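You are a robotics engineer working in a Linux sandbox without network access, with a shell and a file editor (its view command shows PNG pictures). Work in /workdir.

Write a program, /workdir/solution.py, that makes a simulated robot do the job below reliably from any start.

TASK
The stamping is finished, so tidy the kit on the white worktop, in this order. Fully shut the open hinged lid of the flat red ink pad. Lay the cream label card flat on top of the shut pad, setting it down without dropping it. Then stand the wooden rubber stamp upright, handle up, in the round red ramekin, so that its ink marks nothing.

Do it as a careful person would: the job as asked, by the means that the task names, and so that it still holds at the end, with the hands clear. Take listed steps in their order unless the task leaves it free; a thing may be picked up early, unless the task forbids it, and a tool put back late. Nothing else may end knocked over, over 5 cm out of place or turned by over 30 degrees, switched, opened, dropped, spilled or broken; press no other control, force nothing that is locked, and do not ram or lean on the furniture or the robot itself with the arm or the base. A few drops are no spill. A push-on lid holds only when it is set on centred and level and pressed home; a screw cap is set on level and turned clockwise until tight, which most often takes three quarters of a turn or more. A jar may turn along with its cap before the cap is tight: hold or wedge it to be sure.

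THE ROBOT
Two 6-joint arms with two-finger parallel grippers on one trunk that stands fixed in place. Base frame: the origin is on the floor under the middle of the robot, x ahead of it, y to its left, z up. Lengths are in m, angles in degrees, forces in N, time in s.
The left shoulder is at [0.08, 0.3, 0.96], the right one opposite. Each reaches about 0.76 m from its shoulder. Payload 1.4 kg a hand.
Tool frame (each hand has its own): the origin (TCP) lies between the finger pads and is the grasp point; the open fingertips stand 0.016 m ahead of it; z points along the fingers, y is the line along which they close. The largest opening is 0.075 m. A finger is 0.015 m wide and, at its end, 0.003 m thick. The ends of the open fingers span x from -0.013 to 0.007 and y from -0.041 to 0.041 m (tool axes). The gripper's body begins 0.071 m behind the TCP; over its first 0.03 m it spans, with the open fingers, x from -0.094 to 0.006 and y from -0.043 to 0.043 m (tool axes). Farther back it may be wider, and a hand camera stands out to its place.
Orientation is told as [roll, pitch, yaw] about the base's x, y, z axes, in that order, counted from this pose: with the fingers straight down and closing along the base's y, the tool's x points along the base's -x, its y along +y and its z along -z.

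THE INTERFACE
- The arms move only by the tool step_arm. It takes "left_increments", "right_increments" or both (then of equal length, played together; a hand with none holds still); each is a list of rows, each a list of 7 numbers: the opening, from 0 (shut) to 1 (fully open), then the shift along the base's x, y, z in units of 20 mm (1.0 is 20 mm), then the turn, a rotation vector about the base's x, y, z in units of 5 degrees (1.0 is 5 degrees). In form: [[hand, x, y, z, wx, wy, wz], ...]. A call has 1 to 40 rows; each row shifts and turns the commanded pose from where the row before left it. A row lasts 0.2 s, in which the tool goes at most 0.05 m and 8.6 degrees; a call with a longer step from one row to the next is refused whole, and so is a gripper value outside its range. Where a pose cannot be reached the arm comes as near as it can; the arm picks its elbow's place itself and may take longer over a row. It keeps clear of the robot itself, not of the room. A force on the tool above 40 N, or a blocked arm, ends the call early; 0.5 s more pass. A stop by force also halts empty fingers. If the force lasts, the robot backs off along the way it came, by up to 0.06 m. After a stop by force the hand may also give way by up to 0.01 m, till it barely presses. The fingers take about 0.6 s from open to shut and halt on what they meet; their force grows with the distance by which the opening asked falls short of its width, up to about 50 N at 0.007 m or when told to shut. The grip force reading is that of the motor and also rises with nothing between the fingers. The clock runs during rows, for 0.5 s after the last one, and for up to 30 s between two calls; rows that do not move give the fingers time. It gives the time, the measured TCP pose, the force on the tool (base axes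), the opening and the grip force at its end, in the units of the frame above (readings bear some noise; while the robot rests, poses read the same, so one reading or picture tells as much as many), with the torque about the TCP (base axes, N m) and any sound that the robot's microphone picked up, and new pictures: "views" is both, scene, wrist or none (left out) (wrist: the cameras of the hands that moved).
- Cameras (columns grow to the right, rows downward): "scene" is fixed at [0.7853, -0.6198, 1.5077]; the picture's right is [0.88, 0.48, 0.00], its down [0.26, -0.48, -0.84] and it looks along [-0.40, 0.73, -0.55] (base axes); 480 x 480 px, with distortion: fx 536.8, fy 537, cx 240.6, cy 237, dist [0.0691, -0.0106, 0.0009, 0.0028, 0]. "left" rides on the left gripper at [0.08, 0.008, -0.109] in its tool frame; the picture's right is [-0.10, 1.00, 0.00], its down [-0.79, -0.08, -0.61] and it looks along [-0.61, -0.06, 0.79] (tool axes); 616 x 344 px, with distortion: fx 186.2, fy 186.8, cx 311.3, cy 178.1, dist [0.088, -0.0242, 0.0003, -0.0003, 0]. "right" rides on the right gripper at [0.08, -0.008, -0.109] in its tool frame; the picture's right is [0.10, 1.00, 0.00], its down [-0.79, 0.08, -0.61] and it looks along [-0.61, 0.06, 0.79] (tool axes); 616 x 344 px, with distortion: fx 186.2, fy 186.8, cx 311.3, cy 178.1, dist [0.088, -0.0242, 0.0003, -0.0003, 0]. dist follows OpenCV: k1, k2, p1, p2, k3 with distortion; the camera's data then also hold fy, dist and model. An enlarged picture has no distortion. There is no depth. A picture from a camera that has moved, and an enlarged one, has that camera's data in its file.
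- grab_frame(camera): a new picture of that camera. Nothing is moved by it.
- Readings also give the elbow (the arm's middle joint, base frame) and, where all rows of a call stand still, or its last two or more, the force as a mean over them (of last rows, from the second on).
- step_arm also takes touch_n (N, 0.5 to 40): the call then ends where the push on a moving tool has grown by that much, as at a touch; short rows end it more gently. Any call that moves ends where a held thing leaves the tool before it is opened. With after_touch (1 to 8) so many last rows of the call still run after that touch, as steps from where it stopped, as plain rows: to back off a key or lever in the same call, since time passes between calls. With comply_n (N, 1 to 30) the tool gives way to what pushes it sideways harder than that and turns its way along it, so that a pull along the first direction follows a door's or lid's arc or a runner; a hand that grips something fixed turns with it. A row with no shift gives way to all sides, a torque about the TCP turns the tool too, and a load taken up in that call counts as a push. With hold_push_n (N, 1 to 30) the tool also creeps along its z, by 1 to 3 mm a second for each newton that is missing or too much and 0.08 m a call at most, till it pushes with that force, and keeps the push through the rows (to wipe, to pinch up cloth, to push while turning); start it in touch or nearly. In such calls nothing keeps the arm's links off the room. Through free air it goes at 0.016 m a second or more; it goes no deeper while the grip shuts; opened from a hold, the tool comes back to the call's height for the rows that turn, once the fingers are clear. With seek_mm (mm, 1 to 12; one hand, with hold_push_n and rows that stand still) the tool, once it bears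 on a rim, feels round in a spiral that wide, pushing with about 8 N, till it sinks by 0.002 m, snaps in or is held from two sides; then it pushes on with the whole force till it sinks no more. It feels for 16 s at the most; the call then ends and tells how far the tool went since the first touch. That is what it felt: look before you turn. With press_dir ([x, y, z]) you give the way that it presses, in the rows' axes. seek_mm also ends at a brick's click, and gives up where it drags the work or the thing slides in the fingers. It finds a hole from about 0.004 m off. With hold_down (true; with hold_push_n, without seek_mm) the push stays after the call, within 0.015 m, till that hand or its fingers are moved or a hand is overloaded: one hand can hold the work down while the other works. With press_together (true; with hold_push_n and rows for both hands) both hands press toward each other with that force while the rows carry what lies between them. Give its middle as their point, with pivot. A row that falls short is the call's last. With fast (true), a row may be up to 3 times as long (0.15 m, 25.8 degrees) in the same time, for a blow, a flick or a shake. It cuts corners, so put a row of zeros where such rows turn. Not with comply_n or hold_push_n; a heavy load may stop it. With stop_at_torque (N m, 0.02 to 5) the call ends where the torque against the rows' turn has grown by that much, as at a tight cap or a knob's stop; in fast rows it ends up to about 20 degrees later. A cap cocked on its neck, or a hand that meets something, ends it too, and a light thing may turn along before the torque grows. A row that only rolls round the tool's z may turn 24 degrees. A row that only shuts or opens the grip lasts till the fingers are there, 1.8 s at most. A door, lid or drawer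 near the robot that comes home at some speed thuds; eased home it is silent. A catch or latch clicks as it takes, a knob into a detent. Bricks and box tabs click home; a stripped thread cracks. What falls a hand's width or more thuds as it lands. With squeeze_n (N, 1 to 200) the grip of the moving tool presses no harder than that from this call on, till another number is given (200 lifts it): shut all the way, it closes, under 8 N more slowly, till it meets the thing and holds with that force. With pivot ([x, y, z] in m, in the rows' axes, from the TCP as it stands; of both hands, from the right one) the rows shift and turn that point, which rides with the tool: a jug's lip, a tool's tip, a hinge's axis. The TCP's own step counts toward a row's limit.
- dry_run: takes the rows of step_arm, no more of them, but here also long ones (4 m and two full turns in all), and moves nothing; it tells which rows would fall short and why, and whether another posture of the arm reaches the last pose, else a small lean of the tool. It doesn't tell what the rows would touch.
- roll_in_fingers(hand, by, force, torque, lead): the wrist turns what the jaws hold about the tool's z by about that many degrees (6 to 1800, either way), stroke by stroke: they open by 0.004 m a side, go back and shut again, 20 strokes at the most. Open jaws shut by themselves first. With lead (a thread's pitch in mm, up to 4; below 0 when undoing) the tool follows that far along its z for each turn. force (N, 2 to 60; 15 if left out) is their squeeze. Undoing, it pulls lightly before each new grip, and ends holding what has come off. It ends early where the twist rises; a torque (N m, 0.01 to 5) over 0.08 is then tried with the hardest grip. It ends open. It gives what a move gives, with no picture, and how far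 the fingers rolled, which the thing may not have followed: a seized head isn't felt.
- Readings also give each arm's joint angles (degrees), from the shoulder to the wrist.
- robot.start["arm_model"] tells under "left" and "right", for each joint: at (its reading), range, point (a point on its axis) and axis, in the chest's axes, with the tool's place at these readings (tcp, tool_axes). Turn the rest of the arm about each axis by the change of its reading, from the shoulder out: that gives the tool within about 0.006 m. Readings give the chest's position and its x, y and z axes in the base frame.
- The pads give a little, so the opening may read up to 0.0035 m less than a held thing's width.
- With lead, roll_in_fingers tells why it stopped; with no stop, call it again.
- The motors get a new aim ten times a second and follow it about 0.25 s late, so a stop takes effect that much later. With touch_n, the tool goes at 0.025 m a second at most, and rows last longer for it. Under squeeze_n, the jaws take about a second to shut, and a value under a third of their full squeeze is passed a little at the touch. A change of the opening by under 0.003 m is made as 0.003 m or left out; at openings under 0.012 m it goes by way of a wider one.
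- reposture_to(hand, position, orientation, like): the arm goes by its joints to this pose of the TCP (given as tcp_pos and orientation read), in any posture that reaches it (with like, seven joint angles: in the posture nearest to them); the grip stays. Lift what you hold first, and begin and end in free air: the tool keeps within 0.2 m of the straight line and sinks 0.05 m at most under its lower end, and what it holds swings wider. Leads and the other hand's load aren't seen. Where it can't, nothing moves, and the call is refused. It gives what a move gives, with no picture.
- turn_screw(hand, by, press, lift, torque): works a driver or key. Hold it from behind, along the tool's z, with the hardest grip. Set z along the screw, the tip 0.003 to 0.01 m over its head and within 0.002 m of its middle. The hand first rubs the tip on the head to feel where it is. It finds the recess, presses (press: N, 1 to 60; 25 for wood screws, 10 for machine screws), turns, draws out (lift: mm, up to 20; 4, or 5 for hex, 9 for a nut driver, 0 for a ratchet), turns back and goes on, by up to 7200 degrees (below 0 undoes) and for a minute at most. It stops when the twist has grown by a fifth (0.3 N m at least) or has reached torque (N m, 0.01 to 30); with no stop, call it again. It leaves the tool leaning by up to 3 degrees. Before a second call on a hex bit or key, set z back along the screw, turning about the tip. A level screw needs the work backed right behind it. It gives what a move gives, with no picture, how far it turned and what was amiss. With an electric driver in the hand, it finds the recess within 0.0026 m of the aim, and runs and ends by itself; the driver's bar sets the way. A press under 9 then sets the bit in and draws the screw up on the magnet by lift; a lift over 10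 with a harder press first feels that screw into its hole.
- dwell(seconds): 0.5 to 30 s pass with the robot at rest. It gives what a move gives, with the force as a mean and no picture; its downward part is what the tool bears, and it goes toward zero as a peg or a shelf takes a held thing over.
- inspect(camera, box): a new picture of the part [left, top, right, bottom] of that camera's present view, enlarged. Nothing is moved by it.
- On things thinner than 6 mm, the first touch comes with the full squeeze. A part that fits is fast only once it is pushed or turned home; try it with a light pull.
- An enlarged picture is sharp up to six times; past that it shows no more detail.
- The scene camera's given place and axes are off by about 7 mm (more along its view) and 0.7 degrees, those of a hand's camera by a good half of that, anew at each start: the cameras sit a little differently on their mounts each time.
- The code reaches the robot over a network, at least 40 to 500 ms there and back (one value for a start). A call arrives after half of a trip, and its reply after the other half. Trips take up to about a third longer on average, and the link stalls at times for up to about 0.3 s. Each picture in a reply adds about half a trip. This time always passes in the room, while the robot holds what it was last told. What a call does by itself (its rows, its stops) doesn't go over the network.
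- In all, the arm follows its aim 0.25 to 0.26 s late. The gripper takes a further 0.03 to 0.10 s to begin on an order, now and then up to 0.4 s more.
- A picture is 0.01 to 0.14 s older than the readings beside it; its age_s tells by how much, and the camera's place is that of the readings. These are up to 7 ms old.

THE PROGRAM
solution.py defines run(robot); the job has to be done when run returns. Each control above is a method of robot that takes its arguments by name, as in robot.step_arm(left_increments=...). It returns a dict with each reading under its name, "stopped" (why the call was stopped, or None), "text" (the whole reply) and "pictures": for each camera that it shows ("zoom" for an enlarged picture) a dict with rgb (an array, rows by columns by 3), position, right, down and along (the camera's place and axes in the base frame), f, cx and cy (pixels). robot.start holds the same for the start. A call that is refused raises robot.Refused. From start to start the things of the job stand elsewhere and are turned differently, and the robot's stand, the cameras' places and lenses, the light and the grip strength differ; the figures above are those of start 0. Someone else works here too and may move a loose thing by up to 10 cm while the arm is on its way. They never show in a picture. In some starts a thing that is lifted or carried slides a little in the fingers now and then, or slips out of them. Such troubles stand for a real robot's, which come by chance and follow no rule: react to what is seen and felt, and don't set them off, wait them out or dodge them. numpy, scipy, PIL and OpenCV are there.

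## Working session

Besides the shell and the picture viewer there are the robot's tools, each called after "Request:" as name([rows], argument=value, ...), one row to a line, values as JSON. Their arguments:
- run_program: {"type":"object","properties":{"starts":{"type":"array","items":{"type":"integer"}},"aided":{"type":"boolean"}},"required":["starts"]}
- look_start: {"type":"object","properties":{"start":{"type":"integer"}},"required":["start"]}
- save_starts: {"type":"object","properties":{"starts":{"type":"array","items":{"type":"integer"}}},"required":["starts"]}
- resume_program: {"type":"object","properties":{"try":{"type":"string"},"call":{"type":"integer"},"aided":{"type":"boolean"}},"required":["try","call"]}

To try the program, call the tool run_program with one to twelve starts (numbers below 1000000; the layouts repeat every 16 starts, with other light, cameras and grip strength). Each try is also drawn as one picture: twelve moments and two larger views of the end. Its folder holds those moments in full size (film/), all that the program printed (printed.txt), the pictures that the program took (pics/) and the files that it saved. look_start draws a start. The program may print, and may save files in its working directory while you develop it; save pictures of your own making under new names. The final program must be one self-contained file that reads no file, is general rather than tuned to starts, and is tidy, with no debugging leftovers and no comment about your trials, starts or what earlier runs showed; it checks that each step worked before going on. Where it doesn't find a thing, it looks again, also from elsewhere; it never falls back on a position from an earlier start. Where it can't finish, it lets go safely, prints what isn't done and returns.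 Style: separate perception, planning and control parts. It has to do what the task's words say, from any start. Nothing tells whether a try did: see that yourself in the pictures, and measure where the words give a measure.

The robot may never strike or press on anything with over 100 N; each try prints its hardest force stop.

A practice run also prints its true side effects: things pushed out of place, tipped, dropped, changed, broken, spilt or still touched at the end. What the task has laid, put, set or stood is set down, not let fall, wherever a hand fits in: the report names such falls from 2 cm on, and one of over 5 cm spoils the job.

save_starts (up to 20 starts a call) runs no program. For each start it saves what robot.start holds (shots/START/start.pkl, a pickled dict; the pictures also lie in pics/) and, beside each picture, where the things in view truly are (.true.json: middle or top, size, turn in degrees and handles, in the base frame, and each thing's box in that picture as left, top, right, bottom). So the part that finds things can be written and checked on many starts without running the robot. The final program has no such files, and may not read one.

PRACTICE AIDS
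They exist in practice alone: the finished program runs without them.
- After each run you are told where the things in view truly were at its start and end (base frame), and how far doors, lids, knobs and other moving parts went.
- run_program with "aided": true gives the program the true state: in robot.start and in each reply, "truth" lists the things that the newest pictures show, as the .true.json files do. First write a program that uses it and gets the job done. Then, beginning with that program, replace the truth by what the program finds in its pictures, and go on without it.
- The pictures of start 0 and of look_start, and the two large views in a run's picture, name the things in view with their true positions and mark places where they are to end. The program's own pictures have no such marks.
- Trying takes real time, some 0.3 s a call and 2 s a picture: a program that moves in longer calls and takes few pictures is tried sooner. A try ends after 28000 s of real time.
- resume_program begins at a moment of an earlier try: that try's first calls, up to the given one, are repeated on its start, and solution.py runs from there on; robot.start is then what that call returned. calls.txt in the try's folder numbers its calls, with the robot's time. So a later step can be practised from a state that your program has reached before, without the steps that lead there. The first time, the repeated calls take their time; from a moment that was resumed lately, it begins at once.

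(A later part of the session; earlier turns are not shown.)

```bash
cd /workdir; cat src/24_belief.py src/26_eyes.py
```

```text
# ======================================================================================
# Perception: one filter for the things, the cameras and the hands
# ======================================================================================

AT_REST = np.array([0.15, 0.15, 20, 30, 30, 0.3])
IN_HAND = np.array([5, 5, 5, 3, 3, 3])
LID_PLAY = 10
GRIP_SHAKE = np.array([1.2, 1.2, 1.5, 1.2, 1.2, 0.8])
FIT_FLOOR = np.array([0.3, 0.3, 0.3, 0.3, 0.3, 0.3, 0.7])
FIT_SLACK = np.array([1, 1, 4, 4, 4, 1, 3])
HAND_DRIFT = np.array([0.4, 0.4, 0.4, 1.5, 1.5, 1.5])
SURPRISE = 30


@dataclass
class Thing:
    """A thing's rough pose, on the worktop or in the hand that holds it; the filter holds the rest."""
    pose: np.ndarray
    angle: float = 0.0
    holder: str = None


def read_pose(reply, side):
    axes = Rotation.from_euler("xyz", reply[side + "_orientation"], degrees=True).as_matrix()
    return frame(axes @ FINGERS_DOWN, reply[side + "_tcp_pos"])


class Belief:
    """An iterated Kalman filter over the errors of the cameras, the hands and the things' poses."""

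    def __init__(self, start):
        chest = np.array(start["chest position"])
        self.arms = {side: Kinematics(start["arm_model"][side], chest) for side in SIDES}
        self.readings = {side: read_pose(start, side) for side in SIDES}
        self.mounts = {side: inverse(self.readings[side]) @ camera_pose(start["pictures"][side]) for side in SIDES}
        self.things, self.slots, self.pink_votes = {}, {}, np.zeros(len(SEARCH_AREA))
        self.state, self.covariance = np.zeros(0), np.zeros((0, 0))
        self._renew("worktop", [8])
        self._renew("scene", [0.5, 0.5, 0.5, 5, 5, 8])
        for side in SIDES:
            self._renew(side + " joints", [0.5, 0.5, 0.5, 0.5, 0.5, 0.7, 0.7])
            self._renew(side + " tool", [3, 3, 3, 4, 4, 4])
            self._renew(side + " drift", HAND_DRIFT)
            self._renew(side + " mount", [0.25, 0.25, 0.25, 2.4, 2.4, 4.5])

    def _renew(self, name, deviations):
        """Start a block of the state afresh, unrelated to the others."""
        if name not in self.slots:
            self.slots[name] = np.arange(len(deviations)) + len(self.state)
            self.state = np.r_[self.state, np.zeros(len(deviations))]
            self.covariance = block_diag(self.covariance, np.eye(len(deviations)))
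        slot = self.slots[name]
        self.state[slot] = self.covariance[slot] = self.covariance[:, slot] = 0
        self.covariance[slot, slot] = np.square(deviations)

    def _block(self, name, state):
        return (self.state if state is None else state)[self.slots[name]]

    # ---- where things are

    def _lowered(self, pose, state=None):
        return shifted(pose, -UP * (NOMINAL_WORKTOP + self._block("worktop", state)[0] / 1000))

    def hand(self, side, reading=None, state=None):
        """Where the tool truly is when it is read at a pose (now, if none is given)."""
        arm, errors = self.arms[side], self._block(side + " joints", state)
        reading = self.readings[side] if reading is None else reading
        joints = arm.joints(reading)
        stretch = np.linalg.norm(reading[:2, 3] - arm.foot[:2]) / 0.5
        bent = joints + np.r_[errors[:5], 0] + np.r_[0, errors[5:], 0, 0, 0] * stretch
        pose = arm.pose(bent) @ inverse(arm.pose(joints)) @ reading
        slack = self._block(side + " tool", state) + self._block(side + " drift", state)
        return self._lowered(pose @ twist(slack), state)

    def reading_for(self, side, pose):
        """The reading at which the tool truly is at a pose."""
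        reading = shifted(pose, UP * NOMINAL_WORKTOP)
        for _ in range(2):
            reading = reading @ inverse(self.hand(side, reading)) @ pose
        return reading

    def camera(self, name, given, state=None):
        if name == "scene":
            return self._lowered(given @ twist(self._block("scene", state)), state)
        hand = self.hand(name, given @ inverse(self.mounts[name]), state)
        return hand @ self.mounts[name] @ twist(self._block(name + " mount", state))

    def pose(self, name, state=None):
        thing = self.things[name]
        pose = thing.pose @ twist(self._block(name, state))
        return self.hand(thing.holder, state=state) @ pose if thing.holder else pose

    def place(self, name):
        return self.pose(name)[:3, 3]

    def angle(self, name, state=None):
        return self.things[name].angle + self._block(name, state)[6]

    def angle_spread(self, name):
        return np.sqrt(self.covariance.diagonal()[self.slots[name][6]])

    def holder(self, name):
        return self.things[name].holder if name in self.things else None

    def grip(self, name):
        """A held thing's pose in the tool's frame."""
        return self.things[name].pose @ twist(self._block(name, None))

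    # ---- what happens between pictures

    def moved_to(self, side, reading):
        """Take a new reading; what was learnt of the hand's drift fades with the way gone."""
        distance, turn = gap_between(self.readings[side], reading)
        kept, slot = np.exp(-distance / 0.3 - turn / 60), self.slots[side + " drift"]
        self.state[slot] *= kept
        self.covariance[slot] *= kept
        self.covariance[:, slot] *= kept
        self.covariance[slot, slot] += (1 - kept**2) * HAND_DRIFT**2
        self.readings[side] = reading

    def expect(self, name, pose, angle=0.0, holder=None):
        """Forget what was known of a thing and expect it near a pose; a lid at 0 degrees is latched.

        A held thing can turn about the grip point, and one at rest about the vertical.
        """
        if holder:
            pose = inverse(self.hand(holder)) @ pose
            ways = np.eye(6)
            ways[3:, :3] = np.cross(np.radians(1000 * inverse(pose)[:3, 3]), np.eye(3)).T
        else:
            ways = block_diag(pose[:3, :3].T, pose[:3, :3].T)
        self.things[name] = Thing(pose, angle, holder)
        self._renew(name, np.r_[IN_HAND if holder else AT_REST, LID_PLAY if angle else 0.1])
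        block = np.ix_(self.slots[name][:6], self.slots[name][:6])
        self.covariance[block] = ways @ self.covariance[block] @ ways.T

    def hand_over(self, name, holder):
        """A thing is gripped where it stands: what is known of it now holds in the hand's frame."""
        def grip(state):
            return inverse(self.hand(holder, state=state)) @ self.pose(name, state)

        rough, slot, carry = grip(self.state), self.slots[name][:6], np.eye(len(self.state))
        carry[slot] = np.transpose([untwist(inverse(rough) @ grip(self.state + 0.01 * unit)) / 0.01 for unit in carry])
        self.covariance = carry @ self.covariance @ carry.T
        self.covariance[slot, slot] += GRIP_SHAKE**2
        self.things[name], self.state[slot] = Thing(rough, holder=holder), 0

    def expect_fingers(self, side):
        self.things["fingers"] = Thing(np.eye(4), holder=side)
        self._renew("fingers", np.full(7, 0.2))

    def unsettle(self, name):
        """A thing has been touched: it is no longer known to be just where it was."""
        thing, pose = self.things[name], self.pose(name)
        if not thing.holder:
            turn = yaw_of(pose @ inverse(thing.pose))
            pose = frame(rotation(UP * turn) @ thing.pose[:3, :3], (*pose[:2, 3], thing.pose[2, 3]))
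        self.expect(name, pose, thing.angle and self.angle(name), thing.holder)

    def has_left(self, name, pose, distance, turn):
        """Whether a thing is now taken to be more than a distance or a turn from a pose."""
        gap = gap_between(pose, self.pose(name))
        return gap[0] > distance or gap[1] > turn and name != "ramekin"

    # ---- what pictures tell

    def _change(self, view, name, pose, angle, state):
        """The twist and lid turn from a pose in the camera's frame to the one that the state implies."""
        seen = inverse(self.camera(view.camera, view.given, state)) @ self.pose(name, state)
        return np.r_[untwist(inverse(pose) @ seen), self.angle(name, state) - angle]

    def _slopes(self, view, name, pose, angle, state):
        owners = {view.camera, self.things[name].holder, name, "worktop"}
        change, slopes = self._change(view, name, pose, angle, state), np.zeros((7, len(state)))
        for block, slot in self.slots.items():
            if block in owners or block.split()[0] in owners:
                for index in slot:
                    nudged = state + 0.01 * (np.arange(len(state)) == index)
                    slopes[:, index] = (self._change(view, name, pose, angle, nudged) - change) / 0.01
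        return change, slopes

    def forecast(self, view, name):
        """A thing's pose in the camera's frame, its lid angle and their covariance."""
        pose, angle = inverse(self.camera(view.camera, view.given)) @ self.pose(name), self.angle(name)
        slopes = self._slopes(view, name, pose, angle, self.state)[1]
        return pose, angle, slopes @ self.covariance @ slopes.T + np.diag(FIT_SLACK**2)

    def _evidence(self, view, name, fit, state):
        change, slopes = self._slopes(view, name, fit.pose, fit.angle, state)
        rows = fit.rows[:, :7]
        noise = np.eye(8) + fit.rows * np.r_[FIT_FLOOR, fit.swelling] ** 2 @ fit.rows.T
        return fit.wanted - rows @ (change + slopes @ (self.state - state)), rows @ slopes, noise

    def _stacked(self, evidence):
        errors, slopes, noises = zip(*evidence)
        slopes = np.vstack(slopes)
        return np.concatenate(errors), slopes, slopes @ self.covariance @ slopes.T + block_diag(*noises)

    def _surprise(self, evidence):
        if not evidence:
            return 0.0
        errors, _, spread = self._stacked(evidence)
        return errors @ np.linalg.solve(spread, errors)

    def misfits(self, view, fits):
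        """The things whose fits contradict what is known, given the other fits in the picture."""
        evidence = {name: self._evidence(view, name, fit, self.state) for name, fit in fits.items()}
        odd = []
        while evidence:
            rest = {name: self._surprise([e for other, e in evidence.items() if other != name]) for name in evidence}
            worst = min(rest, key=rest.get)
            if self._surprise(list(evidence.values())) - rest[worst] < SURPRISE:
                break
            odd.append(worst)
            del evidence[worst]
        return odd

    def learn(self, view, fits):
        if not fits:
            return
        state = self.state
        for _ in range(2):
            errors, slopes, spread = self._stacked([self._evidence(view, *item, state) for item in fits.items()])
            gain = np.linalg.solve(spread, slopes @ self.covariance).T
            state = self.state + gain @ errors
        self.state = state
        self.covariance = self.covariance - gain @ spread @ gain.T


# ======================================================================================
# Perception: looking
# ======================================================================================

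SEARCH_RADIUS = 0.18
CONVINCING = 15  # the least merit of a fit that may overrule what is known
FREE_DEPTH = 0.33  # the strip of the worktop that the arms work on


class Eyes:
    """Takes pictures, finds the things in them and keeps the belief up to date."""

    def __init__(self, robot):
        self.robot, self.belief = robot, Belief(robot.start)
        self.cameras = {name: robot.start["pictures"][name] for name in ("scene", *SIDES)}
        self.fingers_seen, self.moved, self.sightings = set(), set(), Counter()

    def sure_of(self, name):
        """Whether two pictures have agreed on a thing, so that it is not taken for a look-alike."""
        return self.sightings[name] >= 2

    def forget(self, names):
        """Have things sought all over the worktop again."""
        for name in names:
            self.sightings[name] = 0

    def look(self, camera, sought=(), doubted=()):
        """Study a whole picture; returns the names of the things seen."""
        self.cameras[camera] = self.robot.grab_frame(camera=camera)["pictures"][camera]
        return self.study(View(camera, self.cameras[camera]), sought, doubted)

    def zoom(self, camera, place, sought=(), doubted=(), half_width=0.14):
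        """Study an enlarged picture of the surroundings of a place, if the camera has it in view."""
        view = self._enlarged(camera, place, half_width)
        return self.study(view, sought, doubted) if view else set()

    def measure_fingers(self, side):
        """Find a hand's open fingertips in its picture: they tell how its camera is mounted."""
        if side in self.fingers_seen:
            return
        view = self._enlarged(side, apply(self.belief.hand(side), (-0.006, 0, 0.006)), 0.034)
        self.belief.expect_fingers(side)
        fit = self._fit(view, "fingers", "fingers")
        if fit and fit.coverage > 0.85 and not self.belief.misfits(view, {"fingers": fit}):
            self.belief.learn(view, {"fingers": fit})
            self.fingers_seen.add(side)

    def _enlarged(self, camera, place, half_width):
        belief, lens = self.belief, self.cameras[camera]
        given = camera_pose(lens) if camera == "scene" else belief.readings[camera] @ belief.mounts[camera]
        x, y, depth = apply(inverse(belief.camera(camera, given)), place)
        size = np.array(lens["rgb"].shape[1::-1])
        pixel = np.array([x, y]) / max(depth, 1e-3) * lens["f"] + (lens["cx"], lens["cy"])
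        if depth < 0.05 or (pixel < 0).any() or (pixel > size).any():
            return None
        window = size * min(1, 2 * half_width * lens["f"] / depth / size.min())
        corner = np.clip(pixel - window / 2, 0, size - window)
        reply = self.robot.inspect(camera=camera, box=[int(v) for v in (*corner, *(corner + window))])
        return View(camera, reply["pictures"]["zoom"])

    def study(self, view, sought=(), doubted=()):
        """Follow the known things in a view.

        Only a thing that is sought, or doubted and due to show, is searched for and may be placed afresh.
        """
        belief, fits, guesses = self.belief, {}, {}
        camera = belief.camera(view.camera, view.given)
        wanted = {*sought, *(name for name in doubted if view.shows(view.pixels_of(camera, belief.place(name))))}
        over_worktop = camera[0, 3] > (belief.place("edge")[0] if "edge" in belief.things else 0.40)
        for name in (*THINGS, "edge") if over_worktop else THINGS:
            fit = self._fit(view, name, name) if name in belief.things else None
            plain = fit and fit.agreement > (0.92 if belief.things[name].angle else 0.85) and fit.coverage > 0.5
            if name in wanted and not plain:
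                lenient = name == "edge" or name in sought and self.sure_of(name)
                found, guess = self._search(view, name, 0.5 if lenient else 0.72)
                if found and not (fit and 1.25 * fit.merit > found.merit):
                    fit, guesses[name] = found, guess
            if fit and fit.agreement > 0.7 and fit.coverage > 0.3:
                fits[name] = fit
        seen = self._take_in(view, fits, guesses, wanted)
        self.sightings.update(seen)
        pink = cv2.erode(view.colours["pink"], np.ones((3, 3)))
        belief.pink_votes += sample(pink, view.pixels_of(camera, SEARCH_AREA)) > 0.7
        return seen

    def _take_in(self, view, fits, guesses, wanted):
        """Learn from the fits; a wanted thing that is new or plainly elsewhere is placed afresh."""
        belief = self.belief
        known = {name: fit for name, fit in fits.items() if name in belief.things}
        odd = belief.misfits(view, known)
        belief.learn(view, {name: fit for name, fit in known.items() if name not in odd})
        plain = {name for name, fit in known.items()
                 if fit.merit > CONVINCING and (name in guesses or fit.coverage * fit.agreement > 0.55)}
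        fresh = {name: fit for name, fit in fits.items() if name not in known or name in plain & wanted & set(odd)}
        before = {name: belief.pose(name) for name in fresh if name in known}
        for name in fresh:
            if name in guesses:
                belief.expect(name, *guesses[name])
                self.sightings[name] *= self.sure_of(name)
            else:
                belief.unsettle(name)
        belief.learn(view, fresh)
        self.moved |= {name for name, pose in before.items() if belief.has_left(name, pose, 0.005, 6)}
        return set(fits) - (set(odd) - set(fresh))

    def _fit(self, view, name, slot):
        """Fit a thing's shape, starting from where the belief has it under the slot's name."""
        others = [other for other in THINGS if name != "fingers" and other != name and other in self.belief.things]
        screens = [screen for other in others for screen in self._screens(view, other, name, self.belief.place(slot))]
        return fit_shape(view, SHAPES[name], *self.belief.forecast(view, slot), screens)

    def _screens(self, view, other, name, place):
        """The parts of the picture in which another thing spoils the outline of the thing at a place."""
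        belief, shape = self.belief, SHAPES[other]
        camera, offset = belief.camera(view.camera, view.given), belief.place(other) - place
        pose = inverse(camera) @ belief.pose(other)
        parts = shape.silhouettes(view, pose, belief.angle(other))
        if shape.hole is not None and np.linalg.norm(offset[:2]) < 0.025 and place[2] < RAMEKIN_HEIGHT:
            return [Wall(part, Silhouette(view, pose, shape.hole)) for part in parts]
        nearer = np.linalg.norm(pose[:3, 3]) < np.linalg.norm(place - camera[:3, 3])
        in_front = offset[2] > 0 if abs(offset[2]) > 0.004 else nearer
        return parts if in_front or shape.colour == SHAPES[name].colour else []

    def _search(self, view, name, coverage):
        """The best convincing fit anywhere that the thing can be, and the guess that led to it."""
        best = (None, None)
        for guess in self._guesses(view, name):
            self.belief.expect("guess", *guess)
            fit = self._fit(view, name, "guess")
            if (fit and fit.agreement > 0.78 and fit.coverage > coverage and not (best[0] and best[0].merit > fit.merit)
                    and not self.belief.misfits(view, {"guess": fit})):
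                best = (fit, guess)
        return best

    def _guesses(self, view, name):
        """Poses, each with a lid angle and a holder, from which to try a fit."""
        belief, known = self.belief, self.belief.things.get(name)
        camera = belief.camera(view.camera, view.given)
        if name == "edge":
            return likely_edge(view, camera)
        if known and known.holder:
            hand = belief.hand(known.holder)
            return [(shifted(hand @ frame(rotation(LEFT * turn)) @ belief.grip(name), -UP * sunk), 0, known.holder)
                    for turn in (0, -14, 14) for sunk in (0, 0.008)]
        guesses = likely_places(view, camera, SHAPES[name], self._postures(name), self._area(name))
        for number, (pose, angle) in enumerate(guesses):
            if known and angle < 45:
                turn = yaw_of(belief.pose(name)) - yaw_of(pose)
                guesses[number] = pose @ standing((0, 0, 0), turn - wrapped(turn, min(SHAPES[name].period, 180))), angle
        if name == "stamp" and known and "ramekin" in belief.things:
            guesses += [(standing(belief.place("ramekin") + UP * RAMEKIN_FLOOR, yaw), 0) for yaw in range(0, 180, 45)]
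        return guesses

    def _postures(self, name):
        """How a thing may stand on the worktop, each way with its lid angle."""
        belief, known = self.belief, self.belief.things.get(name)
        if name != "pad" or known and not known.angle:
            return [(np.eye(4), 0)]
        if self.sure_of(name) and belief.angle_spread(name) < 5:
            return [(np.eye(4), belief.angle(name))]
        return [(np.eye(4), angle) for angle in ((92, 2, 60, 125) if known else (92,))]

    def _area(self, name):
        """The places where a thing may stand, each at the height of what is there to stand on."""
        belief, area = self.belief, SEARCH_AREA.copy()
        if "edge" in belief.things:
            inside = apply(inverse(belief.pose("edge")), area)[:, 0]
            area = area[(inside > -0.008) & (inside < FREE_DEPTH)]
        if self.sure_of(name):
            area = area[np.linalg.norm(area[:, :2] - belief.place(name)[:2], axis=1) < SEARCH_RADIUS]
        if name == "card" and "pad" in belief.things and belief.angle("pad") < 45:
            area[(abs(apply(inverse(belief.pose("pad")), area)[:, :2]) < PAD_HALF).all(1), 2] = PAD_HEIGHT
        if name == "stamp" and "ramekin" in belief.things:
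            area[np.linalg.norm(area - belief.place("ramekin"), axis=1) < 0.03, 2] = RAMEKIN_FLOOR
        return area
```

```bash
cd /workdir; cat dev/mock.py dev/hook.py dev/x_drop.py dev/x_sync.py dev/lg.sh dev/build.sh; ls runs
```

```text
"""Crude offline stand-in: perfect arms, flat-shaded pictures, scripted physics. Smoke tests only."""
import sys,os,pickle,importlib.util,time; sys.path.insert(0,'/workdir/dev')
import numpy as np, cv2
from layouts import layout
spec=importlib.util.spec_from_file_location('solution','/workdir/solution.py'); S=importlib.util.module_from_spec(spec); sys.modules['solution']=S; spec.loader.exec_module(S)
globals().update({k:v for k,v in vars(S).items() if not k.startswith('_')})
NAMES={'pad':'ink pad','ramekin':'ramekin','stamp':'rubber stamp','card':'label card'}
COL={'pad':(150,45,45),'ramekin':(160,35,35),'stamp':(165,120,75),'card':(215,205,175)}
class Mock:
    class Refused(Exception): pass
    def __init__(s,n,events=None):
        s.start=pickle.load(open(f'/workdir/shots/{n}/start.pkl','rb')); T=layout(n); b=Belief(s.start); s.mounts=b.mounts; s.hand=dict(b.readings)
        s.P={k:standing((*T[m]['centre'][:2],.91),T[m]['yaw']) for k,m in NAMES.items()}; s.lid=92.2; s.edge=T['top drawer']['handles'][0][0]
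        s.w={k:.075 for k in SIDES}; s.held=None; s.t=0; s.events=events or (lambda s:None); s.stop=None
    def step_arm(s,**kw):
        side='left' if 'left_increments' in kw else 'right'; heard=None; s.stop=None; rows=kw[side+'_increments']; assert 1<=len(rows)<=40
        for r in rows:
            assert 0<=r[0]<=1 and np.linalg.norm(r[1:4])*.02<=.05 and np.linalg.norm(r[4:])*5<=8.6,r
            old=s.hand[side]; h=s.hand[side]=frame(rotation(np.array(r[4:])*5)@old[:3,:3],old[:3,3]+np.array(r[1:4])*.02); s.t+=.2
            tip=apply(h,TIP); w=r[0]*.075; loc=apply(inverse(s.P['pad']),tip)
            if w<.002 and not s.held:
                if s.lid>20 and abs(loc[0])<.06 and -.03<loc[1]<.01 and loc[2]<.07: s.lid=3.6
                if 0<s.lid<20 and (abs(loc[:2])<PAD_HALF+.01).all() and loc[2]<.018: s.lid=0; heard='click'
                c=s.P['card'][:3,3]
                if tip[2]<c[2]+.002 and c[2]<.915 and np.linalg.norm(tip[:2]-c[:2])<.05 and apply(old,TIP)[2]<c[2]-.003 and abs(h[2,3]-old[2,3])<.002: s.P['card']=shifted(s.P['card'],(h-old)[:3,3]*(1,1,0))
                if s.w[side]>=.002 and abs(h[2,1])>.8 and np.linalg.norm(tip-c)<.05:
                    f=level(h[:3,:3]); R=rotation(np.cross(UP,f)*20)@s.P['card'][:3,:3]; s.held=('card',side,inverse(h)@frame(R,tip+h[:3,2]*((c-tip)@f+.006)),.0008)
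            if w<.03 and not s.held and np.linalg.norm(h[:3,3]-apply(s.P['stamp'],UP*KNOB_HEIGHT))<.012: s.held=('stamp',side,inverse(h)@s.P['stamp'],.0297)
            if s.held and s.held[1]==side:
                n,_,g,ww=s.held; s.P[n]=h@g
                if w>ww+.003: s.drop()
                else: w=ww
            s.w[side]=w; s.events(s)
            if s.stop: break
        s.t+=.5; out={'stopped':s.stop,'time_s':s.t,'heard':heard,'truth':s.truth()}
        for k in SIDES:
            out[k+'_tcp_pos']=s.hand[k][:3,3]; out[k+'_orientation']=Rotation.from_matrix(s.hand[k][:3,:3]@FINGERS_DOWN).as_euler('xyz',degrees=True); out[k+'_grip_width']=s.w[k]
        return out
    def drop(s):
        n=s.held[0]; p=s.P[n]; p=frame(righting(p)@p[:3,:3],p[:3,3]); s.w[s.held[1]]=0; s.held=None; z=.91
        if n=='card' and (abs(apply(inverse(s.P['pad']),p[:3,3])[:2])<PAD_HALF).all(): z+=PAD_HEIGHT
        if n=='stamp' and np.linalg.norm((p-s.P['ramekin'])[:2,3])<.02: z+=RAMEKIN_FLOOR
        s.P[n]=standing((*p[:2,3],z),yaw_of(p))
    def truth(s):
        return [dict(name=m,centre=s.P[k][:3,3],foot_top_z=[s.P[k][2,3]],yaw=yaw_of(s.P[k]),tilt=tilt_of(s.P[k])) for k,m in NAMES.items()]+[dict(name='ink pad lid',now=s.lid)]
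    def picture(s,cam,box_=None):
        p=s.start['pictures'][cam]; C=camera_pose(p) if cam=='scene' else s.hand[cam]@s.mounts[cam]; H,W=p['rgb'].shape[:2]; f,cx,cy=p['f'],p['cx'],p['cy']
        if box_: k=W/(box_[2]-box_[0]); f,cx,cy=f*k,(cx-box_[0])*k,(cy-box_[1])*k
        im=np.full((H*2,W*2,3),90,np.uint8); Ci=inverse(C)
        def fill(pts,col):
            q=apply(Ci,pts)
            if q[:,2].min()>.01: cv2.fillConvexPoly(im,cv2.convexHull((((q[:,:2]/q[:,2:]*f+(cx,cy))*2+.5)*16).clip(-2e5,2e5).astype(np.int32)),col,cv2.LINE_8,4)
        for x in np.arange(s.edge,s.edge+.5,.05):
            for y in np.arange(-.5,.7,.1): fill(box((x,y,.91),(x+.05,y+.1,.91)),(205,205,205))
        for n in sorted(s.P,key=lambda n:(s.P[n][2,3]>.915 if n!='card' or s.P[n][2,3]>.915 else -1,-np.linalg.norm(s.P[n][:3,3]-C[:3,3]))):
            sh=SHAPES[n]
            for k,x in enumerate(sh.solids+([apply(lid_frame(s.lid),sh.lid)] if n=='pad' else [])):
                if not(n=='stamp' and k==0 and .915<s.P[n][2,3]<.94): fill(apply(s.P[n],x),COL[n])
            if n=='ramekin': fill(apply(s.P[n],sh.hole),(170,170,170))
        for k in SIDES:
            for sense,x in zip((1,-1),SHAPES['fingers'].solids): fill(apply(s.hand[k],x+(0,sense*(s.w[k]-.075)/2,0)),(45,45,45))
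        return dict(rgb=cv2.resize(im,(W,H),interpolation=cv2.INTER_AREA),position=C[:3,3],right=C[:3,0],down=C[:3,1],along=C[:3,2],f=f,cx=cx,cy=cy)
    def grab_frame(s,camera): return {'pictures':{camera:s.picture(camera)}}
    def inspect(s,camera,box): return {'pictures':{'zoom':s.picture(camera,box)}}
def go(n,events=None):
    os.makedirs('/tmp/mock',exist_ok=True); os.chdir('/tmp/mock'); os.system('rm -f /tmp/mock/*')
    m=Mock(n,events); S.run(m)
    print('   card',(apply(inverse(m.P['pad']),m.P['card'][:3,3])*1000).round(),'stamp',((m.P['stamp']-m.P['ramekin'])[:3,3]*1000).round(),'lid',m.lid)
if __name__=='__main__':
    for n in map(int,sys.argv[1:]): go(n)


# ---- dev hook (never part of the final program)
import pickle, sys, time, traceback
_LOG=[]; _T={}; _N={'pad':'ink pad','ramekin':'ramekin','stamp':'rubber stamp','card':'label card'}
def _log(*a):
    with open('log.txt','a') as f: print(*a,file=f)
def _keep(*e):
    with open('log.pkl','ab') as f: pickle.dump(e,f)
class _Proxy:
    def __init__(s,r): s._r=r; s.start=r.start; s.Refused=r.Refused; s.n=0; s.t=0; _keep('start',{},r.start)
    def __getattr__(s,k):
        def call(**kw):
            rep=getattr(s._r,k)(**kw); s.n+=1; s.t=rep.get('time_s',s.t); _keep(k,kw,rep)
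            for t in rep.get('truth',[]): _T[t['name']]=t
            if rep.get('heard') or rep.get('stopped'): _log('      !!',s.n,rep.get('heard'),rep.get('stopped'))
            return rep
        return call
def _truth():
    o=''
    for n,m in _N.items():
        if m in _T: t=_T[m]; o+=f" {n[:2]}({t['centre'][0]*1000:.0f},{t['centre'][1]*1000:.0f},{(t['foot_top_z'][0] if n!='card' else t['centre'][2]-.0005)*1000-910:.0f},y{t['yaw']:.0f},t{t['tilt']:.0f})"
    if 'ink pad lid' in _T: o+=f" lid{_T['ink pad lid']['now']}"
    return o
def _est(b):
    o=''
    for n in THINGS:
        if n in b.things:
            p=b.pose(n); o+=f" {n[:2]}({p[0,3]*1000:.0f},{p[1,3]*1000:.0f},{p[2,3]*1000:.0f},y{yaw_of(p):.0f},t{tilt_of(p):.0f})"
    if 'pad' in b.things: o+=f" lid{b.angle('pad'):.1f}"
    if 'edge' in b.things: o+=f" e{b.place('edge')[0]*1000:.0f}"
    return o
def _wrap(cls,name,post):
    f=getattr(cls,name)
    def g(self,*a,**k):
        r=f(self,*a,**k); post(self,r,a,k); return r
    setattr(cls,name,g)
_u=View._undistorted
def _und(self,p):
    r=_u(self,p); self.rgb=r[0].clip(0,255).astype(np.uint8); return r
View._undistorted=_und
_study=Eyes.study
def _studied(self,view,sought=(),doubted=()):
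    b=self.belief; _keep('before',{'camera':view.camera,'sought':tuple(sought),'doubted':tuple(doubted),'fingers':set(self.fingers_seen)},dict(state=b.state,cov=b.covariance,slots=b.slots,things={n:vars(t) for n,t in b.things.items()},readings=b.readings))
    seen=_study(self,view,sought,doubted); im=view.rgb[...,::-1].copy(); cam=b.camera(view.camera,view.given)
    for n in (*THINGS,'edge'):
        if n in b.things:
            l=SHAPES[n].outline(view,inverse(cam)@b.pose(n),b.angle(n))
            for u in l.pixels[view.shows(l.pixels)]: cv2.circle(im,(int(u[0]*16),int(u[1]*16)),10,(0,200,0) if n in seen else (255,0,0),-1,cv2.LINE_AA,4)
    cv2.imwrite(f'v{_P.n:03d}.jpg',im)
    _log(f"  v{_P.n:03d} {view.camera[:2]} saw {''.join(n[0] if n in seen else '-' for n in (*THINGS,'edge'))} want {''.join(n[0] for n in sought)} moved {''.join(n[0] for n in self.moved)} E{_est(b)}")
    return seen
Eyes.study=_studied
def _moved(name):
    def post(self,r,a,k):
        e=untwist(inverse(self.aimed)@self.pose); e=self.pose[:3,:3]@e[3:]
        _log(f"  {_P.n:4d} {_P.t:5.0f}s {self.side[0]} {name} tip{(self.tip*1000).round().astype(int).tolist()} err{e.round(1).tolist()} w{self.width*1000:.1f} T{_truth()}")
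    return post
for _m in ('travel','glide','brush','settle','grip','press','slide'): _wrap(Arm,_m,_moved(_m))
def _announce(name):
    f=getattr(Job,name)
    def g(self,*a,**k):
        _log('==',name,_P.n); _P.marks.append(f'{name.split(chr(95))[0]}{_P.n}'); return f(self,*a,**k)
    setattr(Job,name,g)
for _m in [m for m in vars(Job) if m.split('_')[0] in('tip','press','drag','pinch','put','nudge','grasp','review','let','turn','get')]: _announce(_m)
_sb=Job.stand_back
def _sbk(self):
    if sys.exc_info()[0]: _log(traceback.format_exc()[-700:])
    _sb(self)
Job.stand_back=_sbk
_run=run
def run(robot):
    global _P
    _P=_Proxy(robot); _P.marks=[]; t=time.time()
    try: _run(_P)
    except Exception: _log(traceback.format_exc()); print(traceback.format_exc()[-600:])
    print(' '.join(_P.marks),f'calls {_P.n} sim {_P.t:.0f}s real {time.time()-t:.0f}s')

# ---- dev: let go of each load once, on the way
import random
_D={'done':set(),'at':None}
_bring=Job.bring
def _b(self,target,start):
    if self.load not in _D['done'] and self.load in _DROPS:
        _D['done'].add(self.load); r=random.Random(int(self.belief.place('pad')[1]*1e6)); _D['at']=[r.choice((1,2,2)),r.uniform(.2,.9),self.load]; _P.marks.append(f"DROP{_D['at'][0]}@{_D['at'][1]:.1f}")
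    return _bring(self,target,start)
Job.bring=_b
_play=Arm._play
def _p(self,aims,openings=None,**k):
    if _D['at']:
        _D['at'][0]-=1
        if not _D['at'][0]:
            i=int(len(aims)*_D['at'][1]); aims=list(aims)+[aims[-1]]*max(0,i+7-len(aims)); openings=np.zeros(len(aims)); openings[i:i+4]=.02 if _D['at'][2]=='card' else .045; _D['at']=None
    return _play(self,aims,openings,**k)
Arm._play=_p
_DROPS=('card','stamp')

def run(robot):
    def show(tag,r): print(tag,[r.get(k) for k in('left_tcp_pos','left_orientation','stopped')],[k for k in r if not k.startswith(('left_','right_','chest'))])
    r=robot.step_arm(left_increments=[[1,-.5,0,2,0,-1,0]]*5+[[1,0,0,0,0,0,0]]*3); show('up',r)
    r=robot.dry_run(left_increments=[[1,0,0,0,0,0,0]]); print('DRY',r['text'][:400],list(r))
    r=robot.dry_run(left_increments=[[1,40,0,0,0,0,0]]); print('DRY',r['text'][:600])
    r=robot.step_arm(left_increments=[[1,0,0,0,0,0,0]]*2); show('still',r); t=r['time_s']
    r=robot.reposture_to(hand='left',position=[0.254,0.3,1.086],orientation=[0,-25,0],like=r['left_joint angles']); show('rep',r); print(r['time_s']-t,r['text'][:200])
    r=robot.step_arm(left_increments=[[1,0,0,0,0,0,0]]*3); show('still',r)
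    r=robot.dry_run(left_increments=[[1,40,0,0,0,0,0]]); print('DRY',r['text'][:600])
#!/bin/bash
# lg.sh run [drop-pattern things] : compact log
sed -E "s/ (${2:-ra|st})\([^)]*\)//g; s/ +/ /g; s/, /,/g" /workdir/runs/$1/log.txt | awk '{ if ($4=="settle" && $1==last) next; last=$1; print }'
#!/bin/bash
# build.sh [extra files...]  -> solution.py
cd /workdir; cat src/*.py "$@" > solution.py; cat src/*.py > dev/prog.py; python3 -c "import ast;ast.parse(open('/workdir/solution.py').read())"
002_start0
003_start0
006_start1
006_start11
006_start13
006_start6
007_start1
008_start17
008_start3
008_start33
009_start5
009_start7
010_start14
010_start2
010_start8
011_start10
011_start2
011_start4
011_start9
012_start10
012_start2
012_start4
012_start9
013_start1
013_start10
013_start12
013_start15
013_start2
013_start3
013_start8
013_start9
014_start100
014_start101
014_start102
014_start103
014_start109
014_start110
014_start112
014_start3
014_start9
015_start9
016_start9
017_start101
017_start102
018_start107
018_start200
018_start201
018_start202
018_start203
018_start205
018_start206
018_start207
018_start9
019_start208
019_start209
019_start210
019_start211
019_start212
019_start213
019_start215
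019_start216
019_start217
019_start218
019_start219
020_start214
020_start220
020_start221
020_start222
020_start223
020_start231
021_start0
x014_start107
x018_start204
x019_start214
```

```bash
cd /workdir; cat src/10_geometry.py src/20_shapes.py
```

```text
# ======================================================================================
# Geometry and kinematics
# ======================================================================================

SIDES = ("left", "right")
AHEAD, LEFT, UP = np.eye(3)
FINGERS_DOWN = np.diag([-1.0, 1.0, -1.0])
FULL_OPENING = 0.075
TIP = np.array([0.0, 0.0, 0.016])


def rotation(vector):
    return cv2.Rodrigues(np.radians(np.asarray(vector, float)))[0]


def rotation_vector(matrix):
    return Rotation.from_matrix(matrix).as_rotvec(degrees=True)


def frame(axes=np.eye(3), origin=(0.0, 0.0, 0.0)):
    pose = np.eye(4)
    pose[:3, :3], pose[:3, 3] = axes, origin
    return pose


def inverse(pose):
    return frame(pose[:3, :3].T, -pose[:3, :3].T @ pose[:3, 3])


def apply(pose, points):
    return np.asarray(points, float) @ pose[:3, :3].T + pose[:3, 3]


def shifted(pose, shift):
    return frame(pose[:3, :3], pose[:3, 3] + shift)


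def twist(values):
    return frame(rotation(values[:3]), values[3:6] / 1000)


def untwist(pose):
    return np.r_[rotation_vector(pose[:3, :3]), pose[:3, 3] * 1000]


def gap_between(a, b):
    """Distance and angle between two poses."""
    change = untwist(inverse(a) @ b)
    return np.linalg.norm(change[3:]) / 1000, np.linalg.norm(change[:3])


def standing(origin, yaw):
    return frame(rotation(UP * yaw), origin)


def bearing(vector):
    return np.degrees(np.arctan2(vector[1], vector[0]))


def heading(yaw):
    return rotation(UP * yaw)[:, 0]


def yaw_of(pose):
    return bearing(pose[:3, 0])


def tilt_of(pose):
    return np.degrees(np.arccos(np.clip(pose[2, 2], -1, 1)))


def righting(pose):
    """The least turn that brings a pose's z axis upright."""
    axis = np.cross(pose[:3, 2], UP)
    return rotation(axis / max(np.linalg.norm(axis), 1e-9) * tilt_of(pose))


def wrapped(angle, period=360):
    return (angle + period / 2) % period - period / 2


def tool_axes(azimuth, lean, roll=0):
    """Fingers leaning from straight down toward an azimuth, then rolled about themselves."""
    return rotation(UP * azimuth) @ rotation(-LEFT * lean) @ rotation(UP * roll) @ FINGERS_DOWN


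def box(low, high, bevel=0.0):
    """Corner points of a box whose edges are rounded by the bevel."""
    signs = np.array(list(product((-1, 1), repeat=3)))
    middle, half = np.add(low, high) / 2, np.subtract(high, low) / 2
    if not bevel:
        return middle + signs * half
    ways = [np.array(way) / np.linalg.norm(way) for way in product((0, 1), repeat=3) if any(way)]
    return np.vstack([middle + signs * (half - bevel + bevel * way) for way in ways])


def lathe(*profile, count=36):
    """Points of a body of revolution about z, from (radius, height) pairs."""
    turn = np.linspace(0, 2 * np.pi, count, endpoint=False)
    return np.vstack([np.c_[r * np.cos(turn), r * np.sin(turn), np.full(count, z)]
                      for r, z in profile])


class Kinematics:
    """One arm in the base frame: a turret, three parallel pitch joints, a swing and a roll."""

    def __init__(self, model, chest):
        used = [0, 1, 3, 4, 5, 6]
        points, axes = np.array(model["point"])[used] + chest, np.array(model["axis"])[used]
        tool = frame(np.array(model["tool_axes"]).T, np.array(model["tcp"]) + chest)
        wrist = points[4] + axes[4] * ((points[5] - points[4]) @ axes[4])
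        self.foot = np.r_[points[0][:2], points[1][2]]
        self.offset = np.linalg.norm(points[1] - self.foot)
        self.lengths = np.linalg.norm(np.diff([*points[1:4], wrist], axis=0), axis=1)
        self.wrist_in_tool = apply(inverse(tool), wrist)
        senses = np.sign([axes[0][2], 1, 1, 1, -axes[4] @ tool[:3, 0], -axes[5] @ tool[:3, 2]])
        travel = np.array(model["range"])[used] - np.array(model["at"])[used, None]
        ends = self.joints(tool)[:, None] + senses[:, None] * travel
        self.low, self.high = ends.min(1), ends.max(1)
        self.low[2] = max(self.low[2], 12)

    def joints(self, pose):
        """Joint angles that reach the pose, with a straight elbow where it lies too far."""
        wrist = apply(pose, self.wrist_in_tool) - self.foot
        turret = np.arctan2(wrist[1], wrist[0])
        axes = rotation(-UP * np.degrees(turret)) @ pose[:3, :3]
        pitch = np.arctan2(axes[0, 2], axes[2, 2]) % (2 * np.pi)
        swing = np.arcsin(np.clip(axes[1, 2], -1, 1))
        roll = np.arctan2(-axes[1, 0], axes[1, 1])
        upper, fore, last = self.lengths
        out = np.hypot(wrist[0], wrist[1]) - self.offset - last * np.sin(pitch)
        rise = wrist[2] - last * np.cos(pitch)
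        bend = np.arccos(np.clip((out**2 + rise**2 - upper**2 - fore**2) / (2 * upper * fore), -1, 1))
        shoulder = np.arctan2(out, rise) - np.arctan2(fore * np.sin(bend), upper + fore * np.cos(bend))
        return np.degrees([turret, shoulder, bend, pitch - shoulder - bend, swing, roll])

    def chain(self, joints):
        """The tool's pose, and a point and the direction of each joint's axis."""
        axes = rotation(UP * joints[0])
        points, ways = [self.foot, self.foot + axes[:, 0] * self.offset], [UP]
        for angle, length in zip(joints[1:4], self.lengths):
            axes = axes @ rotation(LEFT * angle)
            points.append(points[-1] + axes[:, 2] * length)
            ways.append(axes[:, 1])
        ways.append(-axes[:, 0])
        axes = axes @ rotation(-AHEAD * joints[4]) @ rotation(-UP * joints[5])
        tool = frame(axes, points[-1] - axes @ self.wrist_in_tool)
        return tool, np.array(points + points[-1:]), np.array(ways + [-axes[:, 2]])

    def pose(self, joints):
        return self.chain(joints)[0]

    def margin(self, joints):
        """Degrees left to the nearest joint limit."""
        return min((joints - self.low).min(), (self.high - joints).min())


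# ======================================================================================
# Perception: what the things look like
# ======================================================================================

PAD_HALF = np.array([0.055, 0.0375])
PAD_HEIGHT = 0.018
HINGE = np.array([0.0, 0.0353, 0.009])
LID_LENGTH, LID_THICKNESS = 0.073, 0.009
CARD_HALF = np.array([0.0425, 0.0275])
RAMEKIN_RADIUS, RAMEKIN_HEIGHT, RAMEKIN_FLOOR = 0.0455, 0.0465, 0.008
STAMP_HALF = np.array([0.031, 0.016])
KNOB_HEIGHT, KNOB_RADIUS = 0.061, 0.016


def lid_frame(angle):
    return frame(rotation(-AHEAD * angle), HINGE)


@dataclass
class Outline:
    """Points along a thing's silhouette in one picture."""
    points: np.ndarray
    on_lid: np.ndarray
    pixels: np.ndarray
    normals: np.ndarray

    def where(self, keep):
        return Outline(self.points[keep], self.on_lid[keep], self.pixels[keep], self.normals[keep])

    def joined(self, other):
        return Outline(*(np.concatenate(pair) for pair in zip(vars(self).values(), vars(other).values())))


class Silhouette:
    """The picture of one convex solid."""

    def __init__(self, view, pose, corners, on_lid=False):
        pixels = view.project(apply(pose, corners))
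        order = cv2.convexHull(pixels.astype(np.float32), returnPoints=False)[:, 0]
        self.corners, self.pixels, self.on_lid = corners[order], pixels[order], on_lid
        sides = np.roll(self.pixels, -1, axis=0) - self.pixels
        self.lengths = np.linalg.norm(sides, axis=1) + 1e-9
        self.normals = sides[:, ::-1] * [1, -1] / self.lengths[:, None]

    def covers(self, pixels, margin=0):
        return (pixels @ self.normals.T - (self.pixels * self.normals).sum(1)).max(1) < margin

    def outline(self, view, pose):
        ends = np.cumsum(self.lengths)
        count = int(np.clip(ends[-1] / 3, 10, 70))
        along = (np.arange(count) + 0.5) * ends[-1] / count
        side = np.searchsorted(ends, along)
        share = ((ends[side] - along) / self.lengths[side])[:, None]
        points = self.corners[side] * share + np.roll(self.corners, -1, axis=0)[side] * (1 - share)
        return Outline(points, np.full(count, self.on_lid), view.project(apply(pose, points)),
                       self.normals[side])


@dataclass
class Wall:
    """The picture of a hollow thing less its opening: what hides a thing that stands in it."""
    solid: Silhouette
    hole: Silhouette

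    def covers(self, pixels, margin=0):
        return self.solid.covers(pixels, margin) & ~self.hole.covers(pixels, -margin)


@dataclass
class Shape:
    """A thing of one colour made of convex solids, in a frame at the middle of its foot."""
    colour: str
    solids: list
    period: float = 360
    lid: np.ndarray = None
    hole: np.ndarray = None
    trusted: object = None
    covered_by: tuple = ("dark",)
    lost_against: tuple = ()

    def silhouettes(self, view, pose, angle):
        solids = [(solid, False) for solid in self.solids]
        if self.lid is not None:
            solids.append((apply(lid_frame(angle), self.lid), True))
        return [Silhouette(view, pose, solid, on_lid) for solid, on_lid in solids
                if apply(pose, solid)[:, 2].min() > 0.02]

    def outline(self, view, pose, angle):
        """Where the thing's colour should end, given its pose in the camera's frame."""
        whole = Outline(np.zeros((0, 3)), np.zeros(0, bool), np.zeros((0, 2)), np.zeros((0, 2)))
        parts = self.silhouettes(view, pose, angle)
        least_gap = 2 + 3 * view.pixels_per_mm(pose[None, :3, 3])
        for part in parts:
            line = part.outline(view, pose)
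            for other, gap in product(parts, (0.1, least_gap)):
                if other is not part:
                    line = line.where(~other.covers(line.pixels + gap * line.normals))
            whole = whole.joined(line)
        if self.hole is not None and parts:
            hole = Silhouette(view, pose, self.hole)
            rim = hole.outline(view, pose)
            rim.normals = -rim.normals
            whole = whole.where(~hole.covers(whole.pixels - 3 * whole.normals))
            walled = np.any([part.covers(rim.pixels - 3 * rim.normals) for part in parts], axis=0)
            whole = whole.joined(rim.where(walled))
        return whole.where(self.trusted(whole.points)) if self.trusted else whole


def finger_end(sense):
    face = [(-0.0058, 0.0169), (-0.0179, 0.0036), (-0.0281, -0.012), (0.006, -0.012), (0.0055, 0.0169)]
    back = [(0.0055, 0.0405, 0.0169), (0.006, 0.0452, -0.012)]
    return np.array([(x, FULL_OPENING / 2, z) for x, z in face] + back) * [1, sense, 1]


SHAPES = {
    "pad": Shape(
        "red",
        [box((-0.0543, -0.0371, 0), (0.0543, 0.0336, 0.0094), 0.0012),
         box((-0.05, -0.032, 0.005), (0.05, 0.032, 0.013))],
        lid=box((-0.0545, -LID_LENGTH, 0), (0.0545, -0.0012, 0.0087), 0.0012),
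        covered_by=("dark", "cream")),
    "ramekin": Shape(
        "red",
        [lathe((0.0408, 0), (0.0425, 0.003), (0.0439, 0.037)),
         lathe((RAMEKIN_RADIUS, 0.037), (RAMEKIN_RADIUS, 0.0445), (0.044, RAMEKIN_HEIGHT))],
        period=1, hole=lathe((0.0415, RAMEKIN_HEIGHT))),
    "stamp": Shape(
        "wood",
        [box((-0.0307, -0.0149, 0.0039), (0.0307, 0.0149, 0.0162), 0.002),
         lathe((0.0086, 0.0162), (0.0073, 0.0352), count=16),
         lathe((0.0073, 0.0352), (0.0142, 0.053), (0.0158, KNOB_HEIGHT), (0.0148, 0.067),
               (0.0097, 0.073), (0.0002, 0.077), count=20)],
        period=180, trusted=lambda points: (points[:, 2] > 0.013) | (abs(points[:, 0]) > 0.028),
        lost_against=("wood",)),
    "card": Shape("cream", [box((*-CARD_HALF, 0), (*CARD_HALF, 0.001))], period=180, lost_against=("cream",)),
    "edge": Shape("bright", [box((0, y, 0), (0.03, y + 0.06, 0)) for y in np.arange(-0.12, 0.36, 0.06)],
                  trusted=lambda points: points[:, 0] < 1e-6, covered_by=()),
    "fingers": Shape("dark", [finger_end(1), finger_end(-1)],
                     trusted=lambda points: points[:, 2] > -0.008, covered_by=()),
}
THINGS = ("pad", "ramekin", "stamp", "card")
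```

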